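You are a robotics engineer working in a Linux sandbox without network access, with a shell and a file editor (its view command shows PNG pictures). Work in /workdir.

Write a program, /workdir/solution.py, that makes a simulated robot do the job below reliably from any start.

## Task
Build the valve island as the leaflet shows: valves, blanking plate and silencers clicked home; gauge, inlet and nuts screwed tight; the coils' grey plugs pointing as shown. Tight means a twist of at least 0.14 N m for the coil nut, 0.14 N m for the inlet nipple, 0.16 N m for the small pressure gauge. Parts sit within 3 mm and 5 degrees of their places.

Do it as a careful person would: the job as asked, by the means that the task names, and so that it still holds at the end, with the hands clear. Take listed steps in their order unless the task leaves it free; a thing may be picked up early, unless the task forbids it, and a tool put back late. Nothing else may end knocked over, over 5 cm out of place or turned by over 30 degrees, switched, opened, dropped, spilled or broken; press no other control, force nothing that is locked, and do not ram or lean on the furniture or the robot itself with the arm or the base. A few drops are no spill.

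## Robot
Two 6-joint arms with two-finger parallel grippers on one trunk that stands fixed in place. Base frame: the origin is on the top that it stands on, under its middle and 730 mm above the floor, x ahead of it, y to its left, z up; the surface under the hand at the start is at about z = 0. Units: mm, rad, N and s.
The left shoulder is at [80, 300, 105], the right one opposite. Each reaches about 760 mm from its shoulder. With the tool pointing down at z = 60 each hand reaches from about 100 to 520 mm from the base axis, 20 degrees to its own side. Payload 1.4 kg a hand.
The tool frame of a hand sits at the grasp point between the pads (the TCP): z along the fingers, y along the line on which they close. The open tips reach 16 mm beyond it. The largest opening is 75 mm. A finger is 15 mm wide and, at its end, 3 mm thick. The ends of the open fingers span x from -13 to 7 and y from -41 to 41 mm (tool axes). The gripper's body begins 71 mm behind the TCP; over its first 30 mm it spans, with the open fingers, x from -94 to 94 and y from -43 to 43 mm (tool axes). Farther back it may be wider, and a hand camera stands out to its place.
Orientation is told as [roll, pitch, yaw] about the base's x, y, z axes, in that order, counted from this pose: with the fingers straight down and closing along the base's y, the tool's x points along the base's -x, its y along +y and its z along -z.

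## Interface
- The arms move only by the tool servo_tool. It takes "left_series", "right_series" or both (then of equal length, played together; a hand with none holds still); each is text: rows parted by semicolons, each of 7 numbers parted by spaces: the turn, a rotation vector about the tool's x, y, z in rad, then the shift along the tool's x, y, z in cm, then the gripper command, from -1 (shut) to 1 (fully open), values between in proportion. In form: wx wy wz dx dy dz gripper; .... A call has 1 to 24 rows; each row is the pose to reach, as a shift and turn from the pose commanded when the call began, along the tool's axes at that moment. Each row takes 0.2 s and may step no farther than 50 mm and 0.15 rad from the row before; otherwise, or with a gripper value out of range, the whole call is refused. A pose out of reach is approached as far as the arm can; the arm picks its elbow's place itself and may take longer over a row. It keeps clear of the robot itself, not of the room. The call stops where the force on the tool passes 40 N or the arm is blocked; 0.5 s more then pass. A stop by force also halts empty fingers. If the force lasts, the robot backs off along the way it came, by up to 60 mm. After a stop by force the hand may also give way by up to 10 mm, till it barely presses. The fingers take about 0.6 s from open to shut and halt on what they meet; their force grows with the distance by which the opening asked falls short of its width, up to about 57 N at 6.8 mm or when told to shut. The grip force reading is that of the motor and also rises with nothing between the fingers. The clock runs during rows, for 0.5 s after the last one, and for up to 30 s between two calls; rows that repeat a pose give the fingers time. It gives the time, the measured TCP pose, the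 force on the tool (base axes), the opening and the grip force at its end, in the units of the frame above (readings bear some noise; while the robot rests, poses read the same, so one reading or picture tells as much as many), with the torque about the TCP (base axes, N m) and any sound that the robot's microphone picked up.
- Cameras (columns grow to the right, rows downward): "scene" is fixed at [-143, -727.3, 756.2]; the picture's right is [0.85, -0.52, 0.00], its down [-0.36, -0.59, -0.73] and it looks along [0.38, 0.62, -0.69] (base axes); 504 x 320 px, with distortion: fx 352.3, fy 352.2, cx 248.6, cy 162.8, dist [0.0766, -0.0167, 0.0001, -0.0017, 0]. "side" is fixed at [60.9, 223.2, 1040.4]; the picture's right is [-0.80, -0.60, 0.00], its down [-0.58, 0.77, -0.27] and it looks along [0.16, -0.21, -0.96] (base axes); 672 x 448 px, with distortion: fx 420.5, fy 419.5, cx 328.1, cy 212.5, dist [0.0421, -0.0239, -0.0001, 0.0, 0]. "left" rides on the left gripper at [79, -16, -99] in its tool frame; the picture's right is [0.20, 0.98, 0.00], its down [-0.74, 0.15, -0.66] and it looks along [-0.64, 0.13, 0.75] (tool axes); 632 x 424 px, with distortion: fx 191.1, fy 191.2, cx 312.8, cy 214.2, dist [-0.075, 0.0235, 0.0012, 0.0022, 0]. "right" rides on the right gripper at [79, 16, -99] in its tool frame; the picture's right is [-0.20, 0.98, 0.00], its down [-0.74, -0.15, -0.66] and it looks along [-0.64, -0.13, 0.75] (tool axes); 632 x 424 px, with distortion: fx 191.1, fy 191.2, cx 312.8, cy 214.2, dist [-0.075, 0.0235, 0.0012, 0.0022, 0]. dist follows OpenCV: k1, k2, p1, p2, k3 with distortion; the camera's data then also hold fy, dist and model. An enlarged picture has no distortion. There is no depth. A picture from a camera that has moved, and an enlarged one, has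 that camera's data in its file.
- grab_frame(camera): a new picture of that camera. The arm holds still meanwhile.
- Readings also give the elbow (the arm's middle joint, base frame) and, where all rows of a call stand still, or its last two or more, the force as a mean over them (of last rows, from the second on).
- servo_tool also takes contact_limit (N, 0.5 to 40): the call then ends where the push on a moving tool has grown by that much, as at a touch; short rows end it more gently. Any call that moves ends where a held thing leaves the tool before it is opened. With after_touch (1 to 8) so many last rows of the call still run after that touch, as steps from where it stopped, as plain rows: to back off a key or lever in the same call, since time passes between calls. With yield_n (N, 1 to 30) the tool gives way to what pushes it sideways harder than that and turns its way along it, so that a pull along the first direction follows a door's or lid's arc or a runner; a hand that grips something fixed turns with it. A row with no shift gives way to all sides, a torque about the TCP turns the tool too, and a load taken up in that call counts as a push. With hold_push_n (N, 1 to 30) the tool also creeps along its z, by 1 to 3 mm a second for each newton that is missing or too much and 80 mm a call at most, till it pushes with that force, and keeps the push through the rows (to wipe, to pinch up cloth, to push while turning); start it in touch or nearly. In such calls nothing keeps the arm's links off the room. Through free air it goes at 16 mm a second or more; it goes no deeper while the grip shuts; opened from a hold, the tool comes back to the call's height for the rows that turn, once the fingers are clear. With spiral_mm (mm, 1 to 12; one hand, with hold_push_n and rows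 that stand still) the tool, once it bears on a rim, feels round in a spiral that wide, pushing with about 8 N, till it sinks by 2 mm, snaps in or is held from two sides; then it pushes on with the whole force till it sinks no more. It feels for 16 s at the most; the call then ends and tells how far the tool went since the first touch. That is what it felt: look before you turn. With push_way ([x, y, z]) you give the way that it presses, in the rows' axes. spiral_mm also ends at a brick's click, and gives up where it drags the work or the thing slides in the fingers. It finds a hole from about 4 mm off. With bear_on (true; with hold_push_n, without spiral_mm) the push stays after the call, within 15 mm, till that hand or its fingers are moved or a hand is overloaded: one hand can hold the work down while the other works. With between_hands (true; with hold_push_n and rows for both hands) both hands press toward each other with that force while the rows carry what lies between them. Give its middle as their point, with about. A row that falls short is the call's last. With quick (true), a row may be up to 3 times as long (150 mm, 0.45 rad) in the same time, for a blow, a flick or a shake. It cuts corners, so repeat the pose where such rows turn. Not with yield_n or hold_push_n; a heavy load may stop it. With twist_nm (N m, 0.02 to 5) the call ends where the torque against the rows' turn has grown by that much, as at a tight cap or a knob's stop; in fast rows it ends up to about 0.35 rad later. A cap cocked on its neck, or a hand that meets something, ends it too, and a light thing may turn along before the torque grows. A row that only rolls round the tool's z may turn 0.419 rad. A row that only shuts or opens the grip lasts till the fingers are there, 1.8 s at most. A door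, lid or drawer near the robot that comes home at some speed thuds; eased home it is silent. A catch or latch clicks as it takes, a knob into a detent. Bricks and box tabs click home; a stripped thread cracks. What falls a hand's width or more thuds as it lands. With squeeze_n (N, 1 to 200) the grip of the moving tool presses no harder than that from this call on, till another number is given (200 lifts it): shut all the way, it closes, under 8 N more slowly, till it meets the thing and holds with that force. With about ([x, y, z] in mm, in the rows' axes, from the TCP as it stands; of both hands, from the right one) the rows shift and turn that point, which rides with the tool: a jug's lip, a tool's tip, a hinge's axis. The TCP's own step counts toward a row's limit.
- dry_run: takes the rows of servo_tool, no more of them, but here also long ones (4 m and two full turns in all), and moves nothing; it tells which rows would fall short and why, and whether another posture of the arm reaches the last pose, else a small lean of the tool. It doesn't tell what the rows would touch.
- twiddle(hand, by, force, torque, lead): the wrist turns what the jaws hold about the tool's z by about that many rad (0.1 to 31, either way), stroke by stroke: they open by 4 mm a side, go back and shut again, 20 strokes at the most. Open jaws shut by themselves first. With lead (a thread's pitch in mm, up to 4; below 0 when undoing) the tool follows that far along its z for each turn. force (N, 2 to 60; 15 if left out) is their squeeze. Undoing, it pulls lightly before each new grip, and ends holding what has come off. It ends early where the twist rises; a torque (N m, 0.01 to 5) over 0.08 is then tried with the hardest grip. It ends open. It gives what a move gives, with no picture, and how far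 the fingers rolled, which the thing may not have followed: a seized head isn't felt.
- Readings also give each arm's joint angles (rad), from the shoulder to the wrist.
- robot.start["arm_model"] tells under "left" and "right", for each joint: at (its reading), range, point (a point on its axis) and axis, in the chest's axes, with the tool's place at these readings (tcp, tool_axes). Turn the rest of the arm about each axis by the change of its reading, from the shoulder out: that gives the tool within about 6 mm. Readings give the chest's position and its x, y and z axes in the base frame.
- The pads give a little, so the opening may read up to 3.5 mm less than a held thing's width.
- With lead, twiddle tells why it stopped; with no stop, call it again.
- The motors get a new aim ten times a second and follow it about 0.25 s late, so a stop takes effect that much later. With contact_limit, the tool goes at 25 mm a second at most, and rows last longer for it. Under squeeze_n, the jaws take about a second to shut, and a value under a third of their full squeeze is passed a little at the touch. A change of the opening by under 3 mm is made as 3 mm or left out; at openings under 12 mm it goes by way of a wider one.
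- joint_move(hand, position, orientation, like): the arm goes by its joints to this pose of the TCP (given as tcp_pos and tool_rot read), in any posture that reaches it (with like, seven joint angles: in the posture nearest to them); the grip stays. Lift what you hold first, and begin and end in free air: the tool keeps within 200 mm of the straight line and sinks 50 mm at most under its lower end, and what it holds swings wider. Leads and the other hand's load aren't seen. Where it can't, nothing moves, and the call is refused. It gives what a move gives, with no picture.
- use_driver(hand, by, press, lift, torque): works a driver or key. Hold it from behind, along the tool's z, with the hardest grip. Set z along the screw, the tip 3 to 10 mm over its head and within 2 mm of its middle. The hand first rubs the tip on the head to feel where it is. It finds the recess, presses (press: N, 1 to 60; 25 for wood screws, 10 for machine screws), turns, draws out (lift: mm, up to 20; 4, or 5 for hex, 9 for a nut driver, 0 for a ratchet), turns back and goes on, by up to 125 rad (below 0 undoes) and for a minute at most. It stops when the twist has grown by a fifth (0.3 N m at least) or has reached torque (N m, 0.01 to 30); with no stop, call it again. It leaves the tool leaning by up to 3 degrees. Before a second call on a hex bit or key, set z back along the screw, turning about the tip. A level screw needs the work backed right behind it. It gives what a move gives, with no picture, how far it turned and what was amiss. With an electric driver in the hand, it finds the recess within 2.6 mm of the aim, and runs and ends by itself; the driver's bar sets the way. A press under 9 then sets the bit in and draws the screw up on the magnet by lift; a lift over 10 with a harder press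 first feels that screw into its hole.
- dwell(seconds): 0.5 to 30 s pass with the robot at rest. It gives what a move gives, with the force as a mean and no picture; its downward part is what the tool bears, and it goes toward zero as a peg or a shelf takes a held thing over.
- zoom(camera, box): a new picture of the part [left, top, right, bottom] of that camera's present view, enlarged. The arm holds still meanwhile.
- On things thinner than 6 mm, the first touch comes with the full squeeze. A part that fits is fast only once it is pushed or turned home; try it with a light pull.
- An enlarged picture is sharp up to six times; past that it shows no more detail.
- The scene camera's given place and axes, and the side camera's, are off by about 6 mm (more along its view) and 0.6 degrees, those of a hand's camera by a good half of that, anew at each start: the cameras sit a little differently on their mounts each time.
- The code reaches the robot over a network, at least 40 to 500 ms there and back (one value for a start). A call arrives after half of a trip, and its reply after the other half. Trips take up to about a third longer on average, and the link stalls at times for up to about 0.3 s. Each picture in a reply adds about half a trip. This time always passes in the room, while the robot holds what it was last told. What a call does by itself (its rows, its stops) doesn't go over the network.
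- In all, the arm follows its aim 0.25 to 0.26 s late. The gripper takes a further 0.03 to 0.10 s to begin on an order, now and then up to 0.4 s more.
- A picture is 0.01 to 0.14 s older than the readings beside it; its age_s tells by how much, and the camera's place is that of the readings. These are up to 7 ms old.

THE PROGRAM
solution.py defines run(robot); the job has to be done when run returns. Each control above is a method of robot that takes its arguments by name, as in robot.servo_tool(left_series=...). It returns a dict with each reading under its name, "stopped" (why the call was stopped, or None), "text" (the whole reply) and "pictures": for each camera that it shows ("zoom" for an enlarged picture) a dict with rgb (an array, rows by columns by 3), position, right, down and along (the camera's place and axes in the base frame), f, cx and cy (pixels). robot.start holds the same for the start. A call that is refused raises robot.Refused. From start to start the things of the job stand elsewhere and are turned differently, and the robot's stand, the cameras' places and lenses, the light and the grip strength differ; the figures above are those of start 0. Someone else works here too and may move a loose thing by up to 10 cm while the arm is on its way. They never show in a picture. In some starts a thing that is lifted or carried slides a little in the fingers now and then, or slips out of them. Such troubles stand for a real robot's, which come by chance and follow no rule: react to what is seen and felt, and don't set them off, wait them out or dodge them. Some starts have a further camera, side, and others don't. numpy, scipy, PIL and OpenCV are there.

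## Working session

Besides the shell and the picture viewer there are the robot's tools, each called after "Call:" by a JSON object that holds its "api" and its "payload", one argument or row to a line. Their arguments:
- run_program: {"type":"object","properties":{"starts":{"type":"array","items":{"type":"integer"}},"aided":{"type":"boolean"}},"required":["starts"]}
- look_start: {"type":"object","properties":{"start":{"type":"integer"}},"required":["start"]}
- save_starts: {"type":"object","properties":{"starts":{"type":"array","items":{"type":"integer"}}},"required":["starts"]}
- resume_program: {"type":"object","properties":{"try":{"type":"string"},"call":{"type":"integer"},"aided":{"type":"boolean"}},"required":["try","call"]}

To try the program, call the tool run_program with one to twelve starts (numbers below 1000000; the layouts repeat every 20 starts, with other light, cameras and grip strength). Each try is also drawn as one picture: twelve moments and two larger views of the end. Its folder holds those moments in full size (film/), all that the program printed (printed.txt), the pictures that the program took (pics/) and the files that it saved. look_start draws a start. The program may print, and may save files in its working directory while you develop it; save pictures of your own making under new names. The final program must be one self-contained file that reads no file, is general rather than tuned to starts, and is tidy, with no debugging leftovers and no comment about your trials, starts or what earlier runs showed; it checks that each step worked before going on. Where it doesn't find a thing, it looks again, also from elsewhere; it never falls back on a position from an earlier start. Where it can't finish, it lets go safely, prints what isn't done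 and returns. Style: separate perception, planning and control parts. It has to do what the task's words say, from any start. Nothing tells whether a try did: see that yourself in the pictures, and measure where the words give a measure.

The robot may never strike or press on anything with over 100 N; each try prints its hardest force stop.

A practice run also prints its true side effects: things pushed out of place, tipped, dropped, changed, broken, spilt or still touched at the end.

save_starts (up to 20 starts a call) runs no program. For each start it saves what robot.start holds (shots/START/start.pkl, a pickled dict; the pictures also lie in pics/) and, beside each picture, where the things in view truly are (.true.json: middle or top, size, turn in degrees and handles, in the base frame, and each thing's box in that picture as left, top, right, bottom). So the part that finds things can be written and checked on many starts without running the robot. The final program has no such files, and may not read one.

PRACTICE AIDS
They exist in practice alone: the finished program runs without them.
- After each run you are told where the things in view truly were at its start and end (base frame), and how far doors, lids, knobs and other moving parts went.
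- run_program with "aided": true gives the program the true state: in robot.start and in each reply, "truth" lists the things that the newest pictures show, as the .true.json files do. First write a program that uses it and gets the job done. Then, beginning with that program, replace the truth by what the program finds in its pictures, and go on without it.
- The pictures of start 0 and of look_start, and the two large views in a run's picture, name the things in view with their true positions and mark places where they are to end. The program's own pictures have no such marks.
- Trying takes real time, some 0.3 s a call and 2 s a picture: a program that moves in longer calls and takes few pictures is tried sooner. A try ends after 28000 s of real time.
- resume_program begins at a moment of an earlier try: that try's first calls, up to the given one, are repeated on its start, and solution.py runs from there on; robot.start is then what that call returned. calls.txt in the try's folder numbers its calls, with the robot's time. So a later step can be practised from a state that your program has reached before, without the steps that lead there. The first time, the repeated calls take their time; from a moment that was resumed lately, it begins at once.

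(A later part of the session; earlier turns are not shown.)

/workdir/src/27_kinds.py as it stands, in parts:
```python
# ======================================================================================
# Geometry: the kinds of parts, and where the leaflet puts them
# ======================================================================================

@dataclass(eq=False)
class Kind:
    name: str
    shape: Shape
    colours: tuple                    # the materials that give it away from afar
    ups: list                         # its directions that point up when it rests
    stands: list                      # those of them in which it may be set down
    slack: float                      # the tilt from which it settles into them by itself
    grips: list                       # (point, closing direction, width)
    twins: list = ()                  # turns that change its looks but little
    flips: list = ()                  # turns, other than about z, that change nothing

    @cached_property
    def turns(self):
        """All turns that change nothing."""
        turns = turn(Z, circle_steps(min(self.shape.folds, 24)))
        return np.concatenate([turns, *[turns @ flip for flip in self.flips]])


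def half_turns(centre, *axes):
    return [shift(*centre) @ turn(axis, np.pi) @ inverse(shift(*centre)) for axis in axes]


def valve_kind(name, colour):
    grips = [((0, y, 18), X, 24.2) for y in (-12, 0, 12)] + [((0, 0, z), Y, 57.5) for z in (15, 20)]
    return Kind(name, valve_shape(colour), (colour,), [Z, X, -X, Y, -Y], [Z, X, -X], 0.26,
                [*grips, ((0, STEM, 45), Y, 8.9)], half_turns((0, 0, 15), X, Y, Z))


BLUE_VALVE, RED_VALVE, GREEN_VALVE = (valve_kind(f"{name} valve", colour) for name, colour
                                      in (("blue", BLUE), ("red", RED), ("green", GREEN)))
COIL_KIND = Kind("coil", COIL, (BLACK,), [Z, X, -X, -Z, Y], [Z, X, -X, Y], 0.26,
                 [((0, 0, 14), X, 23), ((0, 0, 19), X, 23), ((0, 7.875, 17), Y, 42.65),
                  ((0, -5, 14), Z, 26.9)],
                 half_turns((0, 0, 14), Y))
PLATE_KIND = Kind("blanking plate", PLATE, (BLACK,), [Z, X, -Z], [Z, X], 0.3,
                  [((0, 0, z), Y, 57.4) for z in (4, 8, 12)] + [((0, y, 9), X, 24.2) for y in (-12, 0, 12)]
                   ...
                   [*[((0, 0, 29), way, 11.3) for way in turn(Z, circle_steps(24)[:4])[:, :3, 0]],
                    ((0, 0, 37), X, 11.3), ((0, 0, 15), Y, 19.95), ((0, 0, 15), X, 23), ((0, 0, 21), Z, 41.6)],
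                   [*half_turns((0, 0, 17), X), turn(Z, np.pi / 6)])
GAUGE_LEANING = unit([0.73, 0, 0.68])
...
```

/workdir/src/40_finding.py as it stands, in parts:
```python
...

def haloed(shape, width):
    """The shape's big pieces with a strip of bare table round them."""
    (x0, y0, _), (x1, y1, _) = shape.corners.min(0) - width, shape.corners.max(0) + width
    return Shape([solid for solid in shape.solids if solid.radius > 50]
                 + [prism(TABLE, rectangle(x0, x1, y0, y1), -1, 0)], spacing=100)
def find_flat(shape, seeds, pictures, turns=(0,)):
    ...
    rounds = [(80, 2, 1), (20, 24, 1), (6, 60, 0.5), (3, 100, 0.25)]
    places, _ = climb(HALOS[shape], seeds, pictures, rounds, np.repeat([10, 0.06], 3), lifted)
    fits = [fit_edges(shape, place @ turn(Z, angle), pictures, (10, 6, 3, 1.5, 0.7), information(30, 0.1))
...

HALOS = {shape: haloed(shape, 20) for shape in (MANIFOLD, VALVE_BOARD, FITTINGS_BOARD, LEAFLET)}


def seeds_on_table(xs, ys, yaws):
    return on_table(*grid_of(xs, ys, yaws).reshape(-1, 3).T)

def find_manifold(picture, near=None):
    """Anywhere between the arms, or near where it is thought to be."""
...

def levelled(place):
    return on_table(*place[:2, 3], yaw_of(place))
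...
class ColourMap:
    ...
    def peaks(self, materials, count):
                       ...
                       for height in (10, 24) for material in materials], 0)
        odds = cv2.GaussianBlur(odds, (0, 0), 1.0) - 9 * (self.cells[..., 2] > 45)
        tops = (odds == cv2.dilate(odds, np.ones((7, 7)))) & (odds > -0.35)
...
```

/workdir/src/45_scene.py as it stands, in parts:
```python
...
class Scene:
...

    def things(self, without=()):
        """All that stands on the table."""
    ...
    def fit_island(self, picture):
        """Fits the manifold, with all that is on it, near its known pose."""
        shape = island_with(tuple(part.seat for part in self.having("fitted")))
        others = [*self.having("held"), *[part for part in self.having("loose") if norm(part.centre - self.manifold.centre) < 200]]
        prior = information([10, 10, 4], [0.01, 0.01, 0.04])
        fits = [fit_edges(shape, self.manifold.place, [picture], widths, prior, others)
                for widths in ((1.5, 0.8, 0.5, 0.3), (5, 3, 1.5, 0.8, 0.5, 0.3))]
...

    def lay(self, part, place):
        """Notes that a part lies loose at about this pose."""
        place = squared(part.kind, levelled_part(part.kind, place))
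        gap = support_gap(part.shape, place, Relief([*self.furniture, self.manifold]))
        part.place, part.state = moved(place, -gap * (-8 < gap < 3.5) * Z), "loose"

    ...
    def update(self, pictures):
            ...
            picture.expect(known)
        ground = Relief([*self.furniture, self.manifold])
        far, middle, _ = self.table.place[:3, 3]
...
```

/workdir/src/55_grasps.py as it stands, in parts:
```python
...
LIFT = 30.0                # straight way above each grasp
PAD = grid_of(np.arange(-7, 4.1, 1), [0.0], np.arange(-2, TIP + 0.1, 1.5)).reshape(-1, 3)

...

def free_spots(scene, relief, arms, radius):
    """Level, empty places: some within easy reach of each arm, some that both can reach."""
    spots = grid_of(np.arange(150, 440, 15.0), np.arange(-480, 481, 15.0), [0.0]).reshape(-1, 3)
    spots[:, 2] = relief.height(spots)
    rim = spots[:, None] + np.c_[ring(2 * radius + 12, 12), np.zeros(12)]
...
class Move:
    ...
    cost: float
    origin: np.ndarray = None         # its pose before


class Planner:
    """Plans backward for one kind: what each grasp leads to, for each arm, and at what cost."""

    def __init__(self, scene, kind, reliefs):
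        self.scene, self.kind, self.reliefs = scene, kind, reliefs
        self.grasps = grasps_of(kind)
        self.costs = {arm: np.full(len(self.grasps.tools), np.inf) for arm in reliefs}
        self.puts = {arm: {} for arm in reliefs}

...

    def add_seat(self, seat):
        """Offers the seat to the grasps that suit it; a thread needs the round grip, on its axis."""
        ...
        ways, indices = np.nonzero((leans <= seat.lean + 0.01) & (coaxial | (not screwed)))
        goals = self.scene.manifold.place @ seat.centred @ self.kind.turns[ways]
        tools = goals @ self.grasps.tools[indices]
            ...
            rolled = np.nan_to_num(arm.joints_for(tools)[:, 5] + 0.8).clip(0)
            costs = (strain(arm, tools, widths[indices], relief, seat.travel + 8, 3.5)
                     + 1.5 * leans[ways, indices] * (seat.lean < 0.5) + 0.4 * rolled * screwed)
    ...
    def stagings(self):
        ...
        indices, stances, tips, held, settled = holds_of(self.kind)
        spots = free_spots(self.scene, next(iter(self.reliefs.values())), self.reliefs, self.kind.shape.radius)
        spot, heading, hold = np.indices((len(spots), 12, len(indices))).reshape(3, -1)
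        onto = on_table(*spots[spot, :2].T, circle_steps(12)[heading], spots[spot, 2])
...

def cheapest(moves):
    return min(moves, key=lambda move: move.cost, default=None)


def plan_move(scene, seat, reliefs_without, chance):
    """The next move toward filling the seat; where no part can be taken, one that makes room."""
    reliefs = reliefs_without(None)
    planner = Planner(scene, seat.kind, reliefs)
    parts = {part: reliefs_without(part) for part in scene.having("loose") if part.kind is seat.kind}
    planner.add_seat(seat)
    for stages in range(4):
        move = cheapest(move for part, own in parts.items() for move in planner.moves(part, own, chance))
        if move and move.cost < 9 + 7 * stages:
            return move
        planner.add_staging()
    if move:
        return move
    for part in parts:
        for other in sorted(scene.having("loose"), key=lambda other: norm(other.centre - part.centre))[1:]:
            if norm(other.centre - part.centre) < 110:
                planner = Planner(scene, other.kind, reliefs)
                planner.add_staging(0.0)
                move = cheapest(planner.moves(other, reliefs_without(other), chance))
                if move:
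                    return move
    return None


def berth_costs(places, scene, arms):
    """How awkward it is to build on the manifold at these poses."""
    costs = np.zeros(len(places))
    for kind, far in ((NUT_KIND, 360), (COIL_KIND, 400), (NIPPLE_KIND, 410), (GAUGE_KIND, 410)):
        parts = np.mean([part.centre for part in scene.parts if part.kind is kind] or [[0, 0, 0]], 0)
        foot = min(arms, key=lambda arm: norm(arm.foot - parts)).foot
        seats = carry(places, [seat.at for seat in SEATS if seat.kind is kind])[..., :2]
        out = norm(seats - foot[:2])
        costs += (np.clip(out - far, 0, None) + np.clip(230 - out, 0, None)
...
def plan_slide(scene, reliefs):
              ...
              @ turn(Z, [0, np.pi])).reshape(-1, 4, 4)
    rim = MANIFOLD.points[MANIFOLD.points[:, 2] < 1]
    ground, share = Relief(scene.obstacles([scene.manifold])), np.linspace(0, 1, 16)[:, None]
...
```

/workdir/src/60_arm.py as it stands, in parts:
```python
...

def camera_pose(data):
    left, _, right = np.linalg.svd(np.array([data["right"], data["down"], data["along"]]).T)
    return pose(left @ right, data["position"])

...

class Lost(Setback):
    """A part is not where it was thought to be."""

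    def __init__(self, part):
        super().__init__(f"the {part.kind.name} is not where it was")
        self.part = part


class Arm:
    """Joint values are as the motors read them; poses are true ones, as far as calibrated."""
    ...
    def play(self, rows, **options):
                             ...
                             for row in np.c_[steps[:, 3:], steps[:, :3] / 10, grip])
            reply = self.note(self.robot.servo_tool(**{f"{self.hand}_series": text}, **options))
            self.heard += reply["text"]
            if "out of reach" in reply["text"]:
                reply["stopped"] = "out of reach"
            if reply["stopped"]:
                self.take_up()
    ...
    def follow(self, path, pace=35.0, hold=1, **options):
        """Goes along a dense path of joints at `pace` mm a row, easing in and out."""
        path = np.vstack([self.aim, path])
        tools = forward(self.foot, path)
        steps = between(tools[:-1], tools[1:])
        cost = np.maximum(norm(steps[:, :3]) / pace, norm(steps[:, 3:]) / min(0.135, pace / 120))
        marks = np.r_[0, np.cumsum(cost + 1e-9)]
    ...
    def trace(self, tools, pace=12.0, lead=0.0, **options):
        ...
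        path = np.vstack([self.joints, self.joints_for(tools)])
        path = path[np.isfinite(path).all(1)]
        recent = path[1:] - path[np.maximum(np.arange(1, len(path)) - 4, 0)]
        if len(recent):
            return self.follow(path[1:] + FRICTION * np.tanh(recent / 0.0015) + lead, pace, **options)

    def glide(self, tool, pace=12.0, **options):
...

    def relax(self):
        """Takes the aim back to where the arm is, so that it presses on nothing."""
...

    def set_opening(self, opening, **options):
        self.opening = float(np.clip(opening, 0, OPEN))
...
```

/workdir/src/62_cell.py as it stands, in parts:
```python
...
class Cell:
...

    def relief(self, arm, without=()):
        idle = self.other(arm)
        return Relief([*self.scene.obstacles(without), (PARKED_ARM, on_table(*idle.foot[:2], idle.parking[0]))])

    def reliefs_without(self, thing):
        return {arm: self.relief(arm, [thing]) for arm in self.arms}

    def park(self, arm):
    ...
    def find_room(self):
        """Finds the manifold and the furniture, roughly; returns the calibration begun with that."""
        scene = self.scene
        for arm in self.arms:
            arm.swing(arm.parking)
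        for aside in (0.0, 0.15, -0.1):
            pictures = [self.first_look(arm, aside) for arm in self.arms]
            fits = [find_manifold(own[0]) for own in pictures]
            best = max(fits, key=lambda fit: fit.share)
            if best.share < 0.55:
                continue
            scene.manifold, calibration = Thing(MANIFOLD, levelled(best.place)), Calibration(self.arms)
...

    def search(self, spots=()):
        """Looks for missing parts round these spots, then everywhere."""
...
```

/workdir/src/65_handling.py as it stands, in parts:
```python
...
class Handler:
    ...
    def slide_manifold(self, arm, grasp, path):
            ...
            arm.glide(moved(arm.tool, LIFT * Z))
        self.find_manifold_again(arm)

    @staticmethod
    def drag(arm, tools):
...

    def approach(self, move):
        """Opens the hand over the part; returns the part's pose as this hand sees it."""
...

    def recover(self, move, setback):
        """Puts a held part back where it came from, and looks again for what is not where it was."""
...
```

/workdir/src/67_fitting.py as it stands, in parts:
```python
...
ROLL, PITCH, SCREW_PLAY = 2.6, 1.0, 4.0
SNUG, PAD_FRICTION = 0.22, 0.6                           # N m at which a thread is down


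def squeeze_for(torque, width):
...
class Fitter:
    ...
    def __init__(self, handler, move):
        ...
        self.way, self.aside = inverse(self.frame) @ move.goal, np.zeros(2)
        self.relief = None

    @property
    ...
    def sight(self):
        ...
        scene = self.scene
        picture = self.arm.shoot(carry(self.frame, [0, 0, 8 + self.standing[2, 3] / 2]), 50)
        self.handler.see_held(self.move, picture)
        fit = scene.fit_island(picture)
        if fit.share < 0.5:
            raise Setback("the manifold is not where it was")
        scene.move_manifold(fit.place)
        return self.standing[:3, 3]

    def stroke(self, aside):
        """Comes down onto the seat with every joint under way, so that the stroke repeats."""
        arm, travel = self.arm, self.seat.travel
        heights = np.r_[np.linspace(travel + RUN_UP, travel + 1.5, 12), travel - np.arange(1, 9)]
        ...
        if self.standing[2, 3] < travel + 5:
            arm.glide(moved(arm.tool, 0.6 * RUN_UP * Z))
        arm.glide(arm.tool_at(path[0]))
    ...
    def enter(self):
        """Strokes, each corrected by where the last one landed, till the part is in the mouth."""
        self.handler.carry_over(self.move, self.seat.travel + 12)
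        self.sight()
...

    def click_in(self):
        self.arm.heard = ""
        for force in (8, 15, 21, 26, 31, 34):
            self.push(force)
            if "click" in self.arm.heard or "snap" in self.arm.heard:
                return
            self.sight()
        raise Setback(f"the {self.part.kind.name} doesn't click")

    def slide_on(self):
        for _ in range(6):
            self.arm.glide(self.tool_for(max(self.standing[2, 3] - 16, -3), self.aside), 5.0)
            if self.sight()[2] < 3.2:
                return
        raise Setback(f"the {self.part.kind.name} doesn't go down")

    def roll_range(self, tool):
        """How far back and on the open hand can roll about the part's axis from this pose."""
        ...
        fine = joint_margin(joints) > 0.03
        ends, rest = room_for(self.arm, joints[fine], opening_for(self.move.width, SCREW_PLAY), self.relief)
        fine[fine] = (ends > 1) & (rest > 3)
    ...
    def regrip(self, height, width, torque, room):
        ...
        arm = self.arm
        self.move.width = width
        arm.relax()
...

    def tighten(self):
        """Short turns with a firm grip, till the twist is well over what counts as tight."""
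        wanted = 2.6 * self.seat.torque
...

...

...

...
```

```bash
cd /workdir && cp -r src /tmp/src_old && python - <<'E'
import re
def sub(f,a,b,n=1):
    s=open('src/'+f).read(); assert s.count(a)>=1,(f,a); open('src/'+f,'w').write(s.replace(a,b) if n==0 else s.replace(a,b,n))
# ---- kinds: off-centre end grips
sub('27_kinds.py','''                    ((0, 0, 37), X, 11.3), ((0, 0, 15), Y, 19.95), ((0, 0, 15), X, 23), ((0, 0, 21), Z, 41.6)],''',
'''                    ((0, 0, 37), X, 11.3), ((0, 0, 15), Y, 19.95), ((0, 0, 15), X, 23),
                    ((0, 0, 21), Z, 41.6), ((3, 0, 21), Z, 41.6)],''')
# ---- planning
s=open('src/55_grasps.py').read()
s=s[:s.index('def cheapest(moves)')]
s=s.replace('''def free_spots(scene, relief, arms, radius):
    """Level, empty places: some within easy reach of each arm, some that both can reach."""
    spots = grid_of(np.arange(150, 440, 15.0), np.arange(-480, 481, 15.0), [0.0]).reshape(-1, 3)
''','''def free_spots(scene, relief, arms, radius, shunned):
    """Level, empty places: some within easy reach of each arm, some that both can reach."""
    spots = grid_of(np.arange(150, 440, 15.0), np.arange(-570, 571, 15.0), [0.0]).reshape(-1, 3)
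    for point in shunned:
        spots = spots[norm(spots[:, :2] - point[:2]) > 110]
''')
s=s.replace('''    def __init__(self, scene, kind, reliefs):
        self.scene, self.kind, self.reliefs = scene, kind, reliefs
''','''    def __init__(self, scene, kind, reliefs, shunned=()):
        self.scene, self.kind, self.reliefs, self.shunned = scene, kind, reliefs, shunned
''')
s=s.replace('def add_seat(self, seat):','def add_seat(self, seat, manifold):').replace('goals = self.scene.manifold.place @ seat.centred @ self.kind.turns[ways]','goals = manifold @ seat.centred @ self.kind.turns[ways]')
s=s.replace('''        spots = free_spots(self.scene, next(iter(self.reliefs.values())), self.reliefs, self.kind.shape.radius)
''','''        relief = next(iter(self.reliefs.values()))
        spots = free_spots(self.scene, relief, self.reliefs, self.kind.shape.radius, self.shunned)
''')
s+='''def cheapest(moves):
    return min(moves, key=lambda move: move.cost, default=None)


def plan_toward(scene, seat, reliefs, chance, ignored=()):
    """The next move toward filling the seat; `reliefs` gives each arm's, without some things."""
    planner = Planner(scene, seat.kind, reliefs(ignored))
    parts = {part: reliefs([part, *ignored]) for part in scene.loose(seat.kind)}
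    planner.add_seat(seat, scene.manifold.place)
    for stages in range(4):
        move = cheapest(move for part, own in parts.items() for move in planner.moves(part, own, chance))
        if stages == 3 or move and move.cost < 9 + 7 * stages:
            return move
        planner.add_staging()


def plan_removal(scene, part, reliefs, chance, shunned):
    """A move that takes the part anywhere but near these points."""
    planner = Planner(scene, part.kind, reliefs(), shunned)
    planner.add_staging(0.0)
    return cheapest(planner.moves(part, reliefs([part]), chance))


def plan_move(scene, seat, reliefs, chance):
    """The next move toward filling the seat; where other parts hinder, one that makes room."""
    move = plan_toward(scene, seat, reliefs, chance)
    points = np.array([carry(scene.manifold.place, seat.at), *[part.centre for part in scene.loose(seat.kind)]])
    others = [part for part in scene.having("loose") if part.kind is not seat.kind]
    others.sort(key=lambda part: norm(points - part.centre).min())
    if not move and plan_toward(scene, seat, reliefs, chance, others):
        count = next(count for count in range(1, len(others) + 1)
                     if plan_toward(scene, seat, reliefs, chance, others[:count]))
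        removals = (plan_removal(scene, part, reliefs, chance, points) for part in others[count - 1::-1])
        move = next(filter(None, removals), None)
    return move
'''
open('src/55_grasps.py','w').write(s)
open('src/57_berth.py','w').write('''# ======================================================================================
# Planning: where the manifold should stand, and how to slide it there
# ======================================================================================

SLIDING_GRASPS = (shift(0, 0, TOP + 2) @ turn(Y, np.pi + np.array([0, 0.2, -0.2, 0.4, -0.4]))[:, None]
                  @ turn(Z, [0, np.pi])).reshape(-1, 4, 4)
MANIFOLD_WIDTH, FLANGE = 67.0, MANIFOLD.corners.max(0)[:2]


@dataclass
class Slide:
    arm: object
    grasp: np.ndarray
    path: np.ndarray                  # the manifold's poses
    blockers: list                    # loose parts that have to go first

    @property
    def swept(self):
        return carry(self.path[::3], [[x, 0, 0] for x in (-110, -40, 40, 110)]).reshape(-1, 3)


def berth_costs(places, scene, arms):
    """By how many mm the seats still to be filled lie out of easy reach, at these poses."""
    costs = np.zeros(len(places))
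    for kind, far in ((NUT_KIND, 360), (COIL_KIND, 400), (NIPPLE_KIND, 410), (GAUGE_KIND, 410)):
        seats = [seat.at for seat in scene.empty_seats() if seat.kind is kind]
        if seats:
            parts = np.mean([part.centre for part in scene.loose(kind)] or [np.zeros(3)], 0)
            seats = carry(places, seats)[..., :2]
            out = norm(seats - min(arms, key=lambda arm: norm(arm.foot - parts)).foot[:2])
            costs += ((out - far).clip(0) + (230 - out).clip(0) + (135 - norm(seats)).clip(0)).max(1)
    return costs


def can_finish(scene, place, reliefs):
    """Whether each empty seat can be reached with a grasp that the table allows, at this pose."""
    island = [(MANIFOLD, place)]
    for seat in SEATS:
        if seat in scene.empty_seats():
            planner = Planner(scene, seat.kind, reliefs([scene.manifold, *scene.parts], island))
            planner.add_seat(seat, place)
            if not np.isfinite([costs[holds_of(seat.kind)[0]] for costs in planner.costs.values()]).any():
                return False
        island.append((seat.kind.shape, place @ seat.centred))
    return True


def in_the_way(part, path):
    gaps = (np.abs(carry(inverse(path) @ part.place, part.shape.outline)[..., :2]) - FLANGE).max(2).min(1)
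    return gaps[1:].min() < min(gaps[0] - 0.5, 5) or gaps[-1] < 12


def plan_slide(scene, reliefs, unmovable):
    """The slide that gains most for its trouble, if any."""
    start, arms = levelled(scene.manifold.place), list(reliefs())
    x, y, yaw = *start[:2, 3], yaw_of(start)
    changes = grid_of(np.arange(200, 321, 15) - x, np.arange(-110, 61, 15) - y, np.arange(-1.6, 1.61, 0.16))
    changes = changes.reshape(-1, 3)
    now = berth_costs(start[None], scene, arms)[0] + 200 * (not can_finish(scene, start, reliefs))
    gains = now - berth_costs(on_table(*(changes + [x, y, yaw]).T), scene, arms) - norm(changes * [1, 1, 100]) / 12
    rim, share = MANIFOLD.points[MANIFOLD.points[:, 2] < 1], np.linspace(0, 1, 16)[:, None]
    ground, options = Relief(scene.obstacles([scene.manifold, *scene.parts])), []
    for index, early in product(np.flatnonzero(gains > 8), (1, 2.5, 0.4)):
        path = on_table(*([x, y, yaw] + changes[index] * share ** [1, 1, early]).T)
        rims = carry(path, rim)
        if max(ground.height(rims[first:], layer).max() for first, layer in ((1, 0), (3, 3), (-1, 5))) < 0.5:
            blockers = [part for part in scene.having("loose") if in_the_way(part, path)]
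            gain = gains[index] - 15 * len(blockers) - abs(early - 1)
            if gain > 8 and not set(blockers) & unmovable:
                options.append((gain, path, blockers))
    for _, path, blockers in sorted(options, key=lambda option: -option[0])[:60]:
        tools = (path[::3, None] @ SLIDING_GRASPS).reshape(-1, 4, 4)
        strains = {arm: strain(arm, tools, np.full(len(tools), MANIFOLD_WIDTH), relief).reshape(6, -1).max(0)
                   + np.pi - tilt_of(SLIDING_GRASPS) for arm, relief in reliefs([scene.manifold, *blockers]).items()}
        arm = min(strains, key=lambda arm: strains[arm].min())
        if np.isfinite(strains[arm].min()) and can_finish(scene, path[-1], reliefs):
            return Slide(arm, SLIDING_GRASPS[strains[arm].argmin()], path, blockers)
    return None
''')
# ---- scene
sub('45_scene.py','''    def things(self, without=()):''','''    def loose(self, kind):
        return [part for part in self.having("loose") if part.kind is kind]

    def empty_seats(self):
        return [seat for seat in SEATS if all(part.seat is not seat for part in self.having("fitted"))]

    @property
    def island(self):
        """The manifold's shape with all that is fitted to it."""
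        return island_with(tuple(part.seat for part in self.having("fitted")))

    def things(self, without=()):''')
sub('45_scene.py','''        shape = island_with(tuple(part.seat for part in self.having("fitted")))
''','')
sub('45_scene.py','fit_edges(shape, self.manifold.place, [picture], widths, prior, others)','fit_edges(self.island, self.manifold.place, [picture], widths, prior, others)')
# ---- finding with parts on it
sub('40_finding.py','''def haloed(shape, width):''','''@cache
def haloed(shape, width=20):''')
sub('40_finding.py','solid.radius > 50','solid.radius > 15')
sub('40_finding.py','HALOS[shape]','haloed(shape)')
sub('40_finding.py','''HALOS = {shape: haloed(shape, 20) for shape in (MANIFOLD, VALVE_BOARD, FITTINGS_BOARD, LEAFLET)}


''','')
s=open('src/40_finding.py').read(); a=s.index('def find_manifold'); b=s.index('def levelled(')
s=s[:a]+s[a:b].replace('MANIFOLD','shape').replace('near=None','near=None, shape=MANIFOLD')+s[b:]; open('src/40_finding.py','w').write(s)
# ---- cell
sub('62_cell.py','''    def relief(self, arm, without=()):
        idle = self.other(arm)
        return Relief([*self.scene.obstacles(without), (PARKED_ARM, on_table(*idle.foot[:2], idle.parking[0]))])

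    def reliefs_without(self, thing):
        return {arm: self.relief(arm, [thing]) for arm in self.arms}
''','''    def relief(self, arm, without=(), added=()):
        idle = self.other(arm)
        parked = (PARKED_ARM, on_table(*idle.foot[:2], idle.parking[0]))
        return Relief([*self.scene.obstacles(without), *added, parked])

    def reliefs(self, without=(), added=()):
        return {arm: self.relief(arm, without, added) for arm in self.arms}
''')
E
grep -n "settle\|shake\|SHAKE\|FADE" src/*.py | grep -v settles
```

```text
src/55_grasps.py:77:    """The ways to hold a kind that stands at the origin, or is tipped and will settle there.
src/55_grasps.py:79:    For each: the grasp's index, the stance's index, the tip, the held pose and the settled one."""
src/55_grasps.py:167:        indices, stances, tips, held, settled = holds_of(self.kind)
src/55_grasps.py:172:        alike = (np.abs(settled[hold, 2, 2]) > 0.99) & (self.kind.shape.folds > 2)
src/55_grasps.py:179:        return (indices[hold], numbers[fine], tips[hold], onto @ held[hold], onto @ settled[hold],
src/60_arm.py:8:SHAKE = np.array([6, 16, 15, 11, 11, 9]) * 1e-3        # frees each joint from its friction
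src/60_arm.py:9:FADE = (1, 1, -0.85, -0.85, 0.7, 0.7, -0.55, -0.55, 0.4, 0.4, -0.25, -0.25, 0, 0)
src/60_arm.py:126:    def settle(self, tool, within=0.7, point=(0, 0, 0), lead=0.0):
src/60_arm.py:134:            self.shake()
src/60_arm.py:141:    def shake(self, size=1.0):
src/60_arm.py:143:        return self.play(self.aim + size * np.outer(FADE, SHAKE))
```

```bash
cd /workdir && for r in 018 021 022 023 024; do grep -B1 "^check" runs/${r}_start30/log.txt | grep -v "^--" | paste - - | cut -c1-150; done; grep -h "click_in\|slide_on" runs/02[234]_start30/log.txt | cut -c1-260; ls runs/023_start30/s | wc -l
```

```text
  refit 0.84 0.63 [-0.97  0.5   1.79] up 52.0 2.1	check [ 1.15  0.15  1.78  0.2  -0.57  0.01]
  refit 0.84 0.72 [-0.63  0.24  1.38] up 52.1 1.5	check [ 0.66  0.01  1.38 -1.34  0.09  0.25]
  refit 0.83 0.71 [-0.31 -0.87 -1.39] up 48.9 1.7	check [-0.09  1.09 -1.4   2.08 -1.41  0.71]
112
```

```bash
cd /workdir && grep -h -A1 "refit\|click_in\|slide_on" runs/023_start30/log.txt | grep -v "^--" | grep -v "^plan\|^\[state\| enter" | cut -c1-200 | head -40
```

```text
  refit 0.91 0.97 [-1.41 -1.87  1.43] up 0.9 2.8
  held 0.84 [-1.12  0.12 -1.24] [ 0.06 -1.57 -0.03]
  refit 0.88 0.41 [-4.11  4.63 -0.16] up -0.2 6.2
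silencer: the silencer lies otherwise than thought
  refit 0.88 0.42 [ 0.1   0.71 -0.16] up -0.2 0.8
  held 0.83 [-2.06  0.13 -0.88] [-0.06 -0.29 -0.11]
  refit 0.85 -0.03 [0.37 0.29 2.97] up -8.1 3.0
  refit 0.2 -0.35 [14.97  5.09  6.32] up 3.1 133.3
blue valve: the blue valve is not where it was
  refit 0.79 0.97 [-0.01  0.35  0.09] up -0.5 0.9
  held 0.76 [-0.55 -0.65 -1.59] [-0.32  0.23 -0.46]
  refit 0.72 0.99 [-1.14  7.4   2.71] up 2.2 8.1
blue valve: the blue valve lies otherwise than thought
  refit 0.72 0.99 [-0.21 -0.13  2.88] up 2.4 3.1
  refit 0.82 0.97 [-2.52 -4.28 -0.49] up -1.1 5.1
  held 0.77 [-1.66  0.07 -1.24] [-0.42  0.69 -0.09]
  refit 0.85 0.98 [ 0.09 -0.02  0.2 ] up -6.4 0.6
  refit 0.74 0.83 [ 0.29 -0.67  1.38] up 1.0 1.8
  held 0.78 [-2.39 -0.46  1.01] [-1.07 -0.52  0.82]
  refit 0.77 0.99 [0.01 1.63 0.03] up -0.3 1.9
  held 0.79 [-1.24 -0.44 -1.54] [-0.35  1.4  -0.1 ]
  refit 0.85 0.98 [-0.08  0.01  0.23] up -7.0 0.3
  refit 0.93 0.97 [ 0.98  2.08 -0.22] up -0.4 2.3
 sight [ 0.52  4.47 25.07] lean [ 0.87 -0.22] | reckoned [ 2.31  0.52 23.44] force [-0.4 -0.5  0.3]
  refit 0.99 0.96 [-0.13  0.11 -0.13] up -7.7 0.5
  refit 0.82 0.98 [ 0.34  0.43 -0.48] up -0.9 1.1
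  held 0.81 [-0.04 -0.5  -2.36] [-0.16  1.75 -0.49]
  refit 0.86 0.89 [-0.19 -0.01  0.2 ] up 0.5 0.3
  refit 0.78 0.94 [-0.62  0.27  0.72] up 0.5 1.1
  held 0.68 [-2.38 -0.71 -0.32] [ 0.25 -0.52 -0.47]
  refit 0.77 0.54 [-0.92  0.72  0.21] up 30.3 1.6
  refit 0.82 0.83 [-0.42 -1.36  2.15] up 1.8 2.6
  held 0.63 [-3.96 -0.48  0.15] [ 0.32  2.01 -0.02]
  refit 0.74 0.79 [-0.41 -0.64 -0.19] up 30.4 0.8
  refit 0.81 0.91 [-0.28  1.62  0.75] up 0.3 1.9
  held 0.62 [-0.05 -0.75 -2.03] [-0.08 -0.15  0.07]
  refit 0.81 0.9 [-2.32  0.07  1.64] up 1.3 2.9
  held 0.63 [-1.08 -0.75 -1.48] [-0.16 -0.18  0.3 ]
  refit 0.82 0.91 [-3.25  0.24  0.63] up 0.2 3.4
  held 0.61 [-0.44 -0.76 -2.3 ] [-0.06 -0.21  0.04]
```

```bash
cd /workdir && python - <<'E'
def sub(f,a,b):
    s=open('src/'+f).read(); assert s.count(a)==1,(f,a,s.count(a)); open('src/'+f,'w').write(s.replace(a,b))
def cut(f,a,b,new=''):
    s=open('src/'+f).read(); i=s.index(a); j=s.index(b,i) if b else len(s); open('src/'+f,'w').write(s[:i]+new+s[j:])
# ---- arm
cut('60_arm.py','SHAKE =','\n\ndef camera_pose')
cut('60_arm.py','    def settle(','    def relax(')
cut('60_arm.py','    def shake(','    def set_opening(')
cut('60_arm.py','class Lost(Setback)','class Arm:','''class Lost(Setback):
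    """A part, or the manifold, is not where it was thought to be."""

    def __init__(self, thing):
        super().__init__(f"the {thing.kind.name if thing.kind else 'manifold'} is not where it was")
        self.thing = thing


''')
sub('60_arm.py','''            reply = self.note(self.robot.servo_tool(**{f"{self.hand}_series": text}, **options))
''','''            try:
                reply = self.note(self.robot.servo_tool(**{f"{self.hand}_series": text}, **options))
            except self.robot.Refused as refusal:
                raise Setback(f"a move was refused: {refusal}") from refusal
''')
sub('60_arm.py','''        path = np.vstack([self.aim, path])
''','''        path = np.vstack([self.aim, path])
        if not np.isfinite(path).all():
            raise Setback("a pose is out of reach")
''')
sub('60_arm.py','''        path = path[np.isfinite(path).all(1)]
        recent = path[1:] - path[np.maximum(np.arange(1, len(path)) - 4, 0)]
        if len(recent):
            return self.follow(path[1:] + FRICTION * np.tanh(recent / 0.0015) + lead, pace, **options)
''','''        reached = np.isfinite(path).all(1)
        if not reached[1:].any():
            raise Setback("a pose is out of reach")
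        path, lead = path[reached], np.broadcast_to(lead, (len(tools), 6))[reached[1:]]
        recent = path[1:] - path[np.maximum(np.arange(1, len(path)) - 4, 0)]
        return self.follow(path[1:] + FRICTION * np.tanh(recent / 0.0015) + lead, pace, **options)
''')
sub('60_arm.py','''    def relax(self):''','''    def rise(self, height):
        return self.glide(moved(self.tool, height * Z))

    def relax(self):''')
# ---- scene
sub('45_scene.py','''    def lay(self, part, place):''','''    def fit_seated(self, part, picture):
        """Fits a part on the axis of its seat, anywhere between its first touch and home."""
        near, home = self.around(part.centre, 80, [part]), self.manifold.place @ part.seat.centred
        picture.expect(near)
        starts = [home @ shift(0, 0, height) @ twin for height in np.arange(0, part.seat.travel + 1, 3.5)
                  for twin in (np.eye(4), turn(Z, np.pi / 6))[:1 + (part.shape.folds == 6)]]
        prior = information([0.3, 0.3, 4], [0.005, 0.005, 0.2])
        fits = [fit_edges(part.shape, start, [picture], (2, 1.2, 0.7, 0.4), prior, near) for start in starts]
        return max((judge(part.shape, fit, [picture]) for fit in fits), key=lambda fit: fit.score)

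    def ground(self):
        """What loose parts may lie on."""
        return Relief([*self.furniture, self.manifold, *self.having("fitted")])

    def lay(self, part, place):''')
sub('45_scene.py','''support_gap(part.shape, place, Relief([*self.furniture, self.manifold]))''','support_gap(part.shape, place, self.ground())')
sub('45_scene.py','''ground = Relief([*self.furniture, self.manifold])''','ground = self.ground()')
sub('45_scene.py','''part.place, part.state = moved(place, -gap * (-8 < gap < 3.5) * Z), "loose"''','''part.place, part.state, part.seat = moved(place, -gap * (-8 < gap < 3.5) * Z), "loose", None''')
sub('40_finding.py','(self.cells[..., 2] > 45)','(self.cells[..., 2] > 95)')
# ---- cell
sub('62_cell.py','''    def search(self, spots=()):''','''    def views_of(self, arm, point, distance, span, load=None):
        """Yields pictures of a point: from near where the arm is, then from elsewhere."""
        relief = self.relief(arm)
        postures, _ = viewpoints(arm, point, distance, relief, load=load)
        for index in spread_out(postures, 3, norm(postures - arm.aim).argmin()) if len(postures) else ():
            self.go(arm, postures[index], relief, load)
            yield arm.shoot(point, span)

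    def find_manifold_again(self, arm, load=None):
        scene = self.scene
        for picture in self.views_of(arm, scene.manifold.centre, 240, 140, load):
            for near in (scene.manifold.place, None):
                fit = find_manifold(picture, near, scene.island)
                if fit.share > 0.6:
                    return scene.move_manifold(levelled(fit.place))
        raise Setback("the manifold is not in sight")

    def search(self, spots=()):''')
open('src/65_handling.py','w').write('''# ======================================================================================
# Control: sliding the manifold; picking parts up and setting them down
# ======================================================================================

SLIDING_FORCE, SLIDING_TORQUE, SLIDING_LIFT = 5.0, 350.0, 8.0


class Handler:
    def __init__(self, cell):
        self.cell, self.scene = cell, cell.scene

    def slide_manifold(self, slide):
        arm, manifold, relief = slide.arm, self.scene.manifold, self.cell.relief(slide.arm)
        arm.set_opening(OPEN)
        self.cell.go(arm, hover_over(arm, manifold.place @ slide.grasp, relief, LIFT, 10), relief)
        fit = self.scene.fit_island(arm.shoot(manifold.centre, 80))
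        if fit.share > 0.6 and MANIFOLD.apart(fit.place, manifold.place) < 10:
            tools = fit.place @ inverse(slide.path[0]) @ slide.path @ slide.grasp
            arm.glide(moved(tools[0], 0.8 * LIFT * Z))
            arm.glide(tools[0])
            arm.set_opening(0, squeeze_n=200)
            if arm.gap > 0.9 * MANIFOLD_WIDTH:
                self.drag(arm, tools)
            self.scene.move_manifold(levelled(arm.tool @ inverse(slide.grasp)))
            self.release(arm, OPEN)
        self.cell.find_manifold_again(arm)

'''+open('/tmp/src_old/65_handling.py').read().split('        self.find_manifold_again(arm)\n\n')[1].split('    def approach')[0]+'''    def hover(self, move, place, least=LIFT):
        """Goes to over the grasp of the part at that pose, with the part or to take it."""
        arm, relief = move.arm, self.cell.relief(move.arm)
        if move.part.state != "held":
            arm.set_opening(opening_for(move.width, move.play))
        self.cell.go(arm, hover_over(arm, place @ move.grasp, relief, least, 9, move.load), relief, move.load)

    def approach(self, move):
        """Opens the hand over the part; returns the part's pose as this hand sees it."""
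        part, planned = move.part, move.part.place
        self.hover(move, planned)
        fit = self.scene.refit(part, [move.arm.shoot(part.centre, 1.3 * part.shape.radius + 12)], twins=True)
        if not certain(fit):
            raise Lost(part)
        self.scene.lay(part, fit.place)
        if part.shape.apart(planned, part.place) > 6:
            raise Setback(f"the {part.kind.name} lies otherwise than thought")
        return part.shape.nearest(levelled_part(part.kind, fit.place), planned)

    def close_on(self, move, place):
        """Goes down along the pads and shuts the fingers on the part at that pose."""
        arm, tool = move.arm, place @ move.grasp
        arm.glide(moved(tool, min(LIFT, arm.tool[2, 3] - tool[2, 3] - 3) * way_out(tool)))
        arm.glide(tool)
        arm.set_opening(0, squeeze_n=200)
        if not -4 < arm.gap - move.width < 3.5:
            self.release(arm, opening_for(max(move.width, arm.gap), move.play))
            raise Lost(move.part)
        move.part.state = "held"

    def pick(self, move):
        move.origin = self.approach(move)
        self.close_on(move, move.origin)
        move.arm.glide(moved(move.origin @ move.grasp, LIFT * Z))

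    def see_held(self, move, picture):
        """Measures how the part sits in the hand."""
        arm, part = move.arm, move.part
        part.place = arm.tool @ inverse(move.grasp)
        if not move.holds:
            raise Lost(part)
        fit = fit_held(part, arm.tool, picture, self.scene.around(part.centre, 100))
        if fit.share > 0.45:
            part.place, move.grasp = fit.place, inverse(fit.place) @ arm.tool

    def set_down(self, move):
        arm, part = move.arm, move.part
        self.hover(move, move.goal, 15)
        centre = carry(arm.tool @ inverse(move.grasp), part.shape.centre)
        self.see_held(move, arm.shoot(centre, 1.3 * part.shape.radius + 5))
        tool = move.goal @ move.grasp
        arm.glide(moved(tool, 12 * Z))
        for depth in (4, 8, 12):
            arm.glide(moved(tool, -depth * Z), 5.0)
            if arm.tool[2, 3] > tool[2, 3] - depth + 1.5:
                break
        arm.glide(moved(tool, (arm.tool[2, 3] - tool[2, 3]) * Z), 5.0)
        self.scene.lay(part, move.rest)
        self.release(arm, opening_for(move.width, move.play))

    @staticmethod
    def release(arm, opening):
        arm.relax()
        arm.set_opening(opening)
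        arm.rise(LIFT)

    def recover(self, move, setback):
        """Puts a held part back where it came from, and looks for what is not where it was."""
        arm, part = move.arm, move.part
        lost = setback.thing if isinstance(setback, Lost) else None
        if part.state == "held":
            part.place = arm.tool @ inverse(move.grasp)
            arm.relax()
            arm.rise(max(LIFT, move.seat.travel + 10 if move.seat else 0))
        if lost is self.scene.manifold:
            self.cell.find_manifold_again(arm, move.load)
        if part.state == "held" and move.holds:
            move.goal = move.rest = move.origin
            self.set_down(move)
        elif part.state == "held" or lost is part:
            self.scene.parts.remove(part)
            arm.set_opening(OPEN)
            self.cell.search([part.centre])
''')
sub('55_grasps.py','''    origin: np.ndarray = None         # its pose before
''','''    origin: np.ndarray = None         # its pose before

    @property
    def holds(self):
        return self.arm.opening == 0 and self.arm.gap > max(self.width - 12, 4)

    @property
    def load(self):
        """The held part's outline in the tool's frame."""
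        return carry(inverse(self.grasp), self.part.shape.outline) if self.part.state == "held" else None
''')
# ---- fitting
F='67_fitting.py'
sub(F,'SNUG, PAD_FRICTION = 0.22, 0.6 ','SNUG, PAD_FRICTION = 0.22, 0.4 ')
sub(F,'''        self.relief = None
''','''        self.relief, self.width = self.cell.relief(self.arm), move.width
        self.fast = False                 # it has snapped in, got tight, or gone down
''')
sub(F,'''        scene = self.scene
        picture = self.arm.shoot(carry(self.frame, [0, 0, 8 + self.standing[2, 3] / 2]), 50)
        self.handler.see_held(self.move, picture)
        fit = scene.fit_island(picture)
        if fit.share < 0.5:
            raise Setback("the manifold is not where it was")
        scene.move_manifold(fit.place)
        return self.standing[:3, 3]
''','''        picture = self.arm.shoot(carry(self.frame, [0, 0, 8 + self.standing[2, 3] / 2]), 50)
        self.handler.see_held(self.move, picture)
        self.sight_manifold(picture)
        return self.standing[:3, 3]

    def sight_manifold(self, picture):
        fit = self.scene.fit_island(picture)
        if fit.share < 0.5:
            raise Lost(self.scene.manifold)
        self.scene.move_manifold(fit.place)
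''')
sub(F,'arm.glide(moved(arm.tool, 0.6 * RUN_UP * Z))','arm.rise(0.6 * RUN_UP)')
sub(F,'self.handler.carry_over(self.move, self.seat.travel + 12)','self.handler.hover(self.move, self.move.goal, self.seat.travel + 12)')
cut(F,'    def click_in(','    def roll_range(','''    def click_in(self):
        self.arm.heard = ""
        for force in (8, 15, 21, 26, 31, 34):
            self.push(force)
            if "click" in self.arm.heard or "snap" in self.arm.heard:
                return True
            self.sight()
        return False

    def slide_on(self):
        for _ in range(6):
            self.arm.glide(self.tool_for(max(self.standing[2, 3] - 16, -3), self.aside), 5.0)
            if self.sight()[2] < 3.2:
                return True
        return False

''')
s=open('src/'+F).read().replace('self.move.width = width','self.width = width').replace('opening_for(self.move.width, SCREW_PLAY)','opening_for(self.width, SCREW_PLAY)'); open('src/'+F,'w').write(s)
cut(F,'    def tighten(',None,'''    def tighten(self):
        """Short turns with a firm grip, till the twist is well over what counts as tight."""
        wanted = TIGHTER * self.seat.torque
        for _ in range(8):
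            tool = self.regrip(*self.seat.wrench, 1.5 * wanted, 1.6)
            for _ in range(int(min(self.roll_range(tool)[1], 1.6) / 0.15)):
                tool = self.twist(tool, 0.15)
                if self.arm.moment[2] > wanted:
                    return True
        return False

    def screw_in(self):
        self.run_down()
        return self.tighten()

    def make_fast(self):
        """Takes the part from the mouth of its seat home, and lets go."""
        part = self.part
        try:
            self.fast |= {"screw": self.screw_in, "click": self.click_in, "slide": self.slide_on}[self.seat.way]()
        except Setback as setback:
            print(f"{part.kind.name}: {setback}")
        part.place, part.state, part.seat = self.frame @ self.way, "fitted", self.seat
        self.handler.release(self.arm, opening_for(self.width, SEAT_PLAY))
        self.width = self.move.width

    def pictures(self):
        yield self.arm.shoot(self.part.centre, 50)
        yield from self.cell.views_of(self.arm, self.part.centre, 150, 50)

    def inspect(self):
        """The part's pose in its seat's frame, as the first picture that shows it there tells."""
        for picture in self.pictures():
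            with suppress(Lost):
                self.sight_manifold(picture)
                fit = self.scene.fit_seated(self.part, picture)
                if fit.share > 0.55 and fit.colour > -0.25:
                    return inverse(self.frame) @ self.part.shape.nearest(fit.place, self.frame @ self.way)
        raise Lost(self.part)

    def is_home(self, place):
        turned = self.seat.way == "slide" and abs(yaw_of(place)) > 0.05
        return self.fast and place[2, 3] < 2.5 and not turned

    def fit(self):
        """Fits the part, and takes hold of it again while it isn't seen to be home."""
        self.enter()
        self.make_fast()
        for _ in range(3):
            if self.is_home(self.inspect()):
                return
            self.handler.hover(self.move, self.part.place)
            place = self.inspect()
            if self.is_home(place):
                return
            self.handler.close_on(self.move, self.frame @ place)
            self.make_fast()
        if not (self.fast and self.inspect()[2, 3] < 4):
            raise Stuck(f"the {self.part.kind.name} doesn't go home")
''')
sub(F,'''# N m at which a thread is down
''','''# N m at which a thread is down
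TIGHTER = 2.4                                            # covers the joints' friction in the reading
''')
sub('55_grasps.py','seat.travel + 8, 3.5)','seat.travel + 8, SEAT_PLAY)')
sub('55_grasps.py','''PAD = grid_of''','''SEAT_PLAY = 3.5            # between a fitted part and each finger that lets go of it
PAD = grid_of''')
sub('60_arm.py','class Lost(Setback)','''class Stuck(Exception):
    """The job can't go on."""


class Lost(Setback)''')
open('src/70_job.py','w').write('''# ======================================================================================
# The job
# ======================================================================================

class Job:
    def __init__(self, cell):
        self.cell, self.scene, self.handler = cell, cell.scene, Handler(cell)

    def perform(self, move):
        """Carries one move out; after a setback, brings what is known up to date. Tells if it went well."""
        try:
            self.handler.pick(move)
            if move.seat:
                Fitter(self.handler, move).fit()
            else:
                self.handler.set_down(move)
            return True
        except Setback as setback:
            self.recover(move, setback)
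            return False
        finally:
            self.scene.move_manifold(levelled(self.scene.manifold.place))

    def recover(self, move, setback):
        for _ in range(4):
            print(f"{move.part.kind.name}: {setback}")
            try:
                return self.handler.recover(move, setback)
            except Setback as further:
                setback = further
        if move.part.state == "held":
            raise Stuck(f"the {move.part.kind.name} can't be put back")

    def berth_manifold(self):
        """Slides the manifold to where both arms work well on it, and clears its way for that."""
        unmovable, slides = set(), 0
        for tries in range(12):
            slide = slides < 3 and plan_slide(self.scene, self.cell.reliefs, unmovable)
            if not slide:
                return
            if slide.blockers:
                move = plan_removal(self.scene, slide.blockers[0], self.cell.reliefs, tries / 4, slide.swept)
                if move:
                    self.perform(move)
                else:
                    unmovable.add(slide.blockers[0])
            else:
                slides += 1
                with suppress(Setback):
                    self.handler.slide_manifold(slide)

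    def fill(self, seat):
        """Moves a part until it is home in the seat."""
        scene, setbacks = self.scene, 0
        for _ in range(20):
            if not scene.loose(seat.kind):
                self.cell.search()
            move = scene.loose(seat.kind) and plan_move(scene, seat, self.cell.reliefs, 0.1 + setbacks)
            if move:
                setbacks += not self.perform(move)
            else:
                setbacks += 3
                self.cell.search([part.centre for part in scene.loose(seat.kind)])
                self.berth_manifold()
            if seat not in scene.empty_seats():
                return
            if setbacks > 12:
                break
        raise Stuck(f"the {seat.kind.name} can't be fitted")

    def build(self):
        self.cell.explore()
        for _ in range(2):
            if self.scene.missing():
                self.cell.search()
        self.berth_manifold()
        for seat in SEATS:
            self.fill(seat)

    def stand_clear(self):
        for arm in self.cell.arms:
            if arm.opening == 0:
                with suppress(Setback):
                    self.handler.let_go(arm)
        for arm in self.cell.arms:
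            with suppress(Setback):
                self.cell.park(arm)


def run(robot):
    job = Job(Cell(robot))
    try:
        job.build()
        print("The valve island is built.")
    except (Setback, Stuck, robot.Refused) as trouble:
        left = ", ".join(seat.kind.name for seat in job.scene.empty_seats())
        print(f"Not done: {trouble}. Still to be fitted: {left or 'nothing else'}.")
    finally:
        job.stand_clear()
''')
sub('65_handling.py','''    def recover(self, move''','''    def let_go(self, arm):
        """Lowers whatever the hand holds until it bears on something, and opens."""
        while arm.gap > 4 and arm.tool[2, 3] > TIP + 10:
            goal = moved(arm.tool, -10 * Z)
            arm.glide(goal, 5.0)
            if arm.tool[2, 3] > goal[2, 3] + 4:
                break
        self.release(arm, opening_for(arm.gap, 5))

    def recover(self, move''')
E
python build.py; cat src/67_fitting.py | sed -n 108,135p
```

```text
        fine[fine] = (ends > 1) & (rest > 3)
        fine &= np.abs(joints[:, 5] - joints[middle, 5] - rolls) < 2
        return -0.1 * fine[:middle][::-1].cumprod().sum(), 0.1 * fine[middle + 1:].cumprod().sum()

    def regrip(self, height, width, torque, room):
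        """Opens, rolls back for a stroke of `room` rad, and shuts so as to slip at the torque."""
        arm = self.arm
        self.width = width
        arm.relax()
        arm.set_opening(opening_for(width, SCREW_PLAY))
        tool = self.frame @ on_table(0, 0, yaw_of(inverse(self.frame) @ arm.tool @ TOOL_DOWN), height) @ TOOL_DOWN
        back, on = self.roll_range(tool)
        back = min(max(back, on - room), 0)
        arm.trace(tool @ turn(Z, np.linspace(0, back, 30)[1:]), 20.0)
        arm.set_opening(0, squeeze_n=squeeze_for(torque, width))
        return tool @ turn(Z, back)

    def twist(self, tool, angle):
        """Turns about the seat's axis while pressing lightly; returns the tool's new pose."""
        arm = self.arm
        tools = self.frame @ turn(Z, -np.linspace(0, angle, 30)[1:]) @ inverse(self.frame) @ tool
        arm.trace(tools, 20.0, np.array([arm.lead_for(joints, -2 * Z) for joints in arm.joints_for(tools)]), hold=2)
        return tools[-1]

    def run_down(self):
        """Long strokes with a grip that slips once the part is down."""
        height, turned = self.standing[2, 3], 0.0
        tool, lowest = self.tool_for(height), (inverse(self.frame) @ self.tool_for(0))[2, 3]
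```

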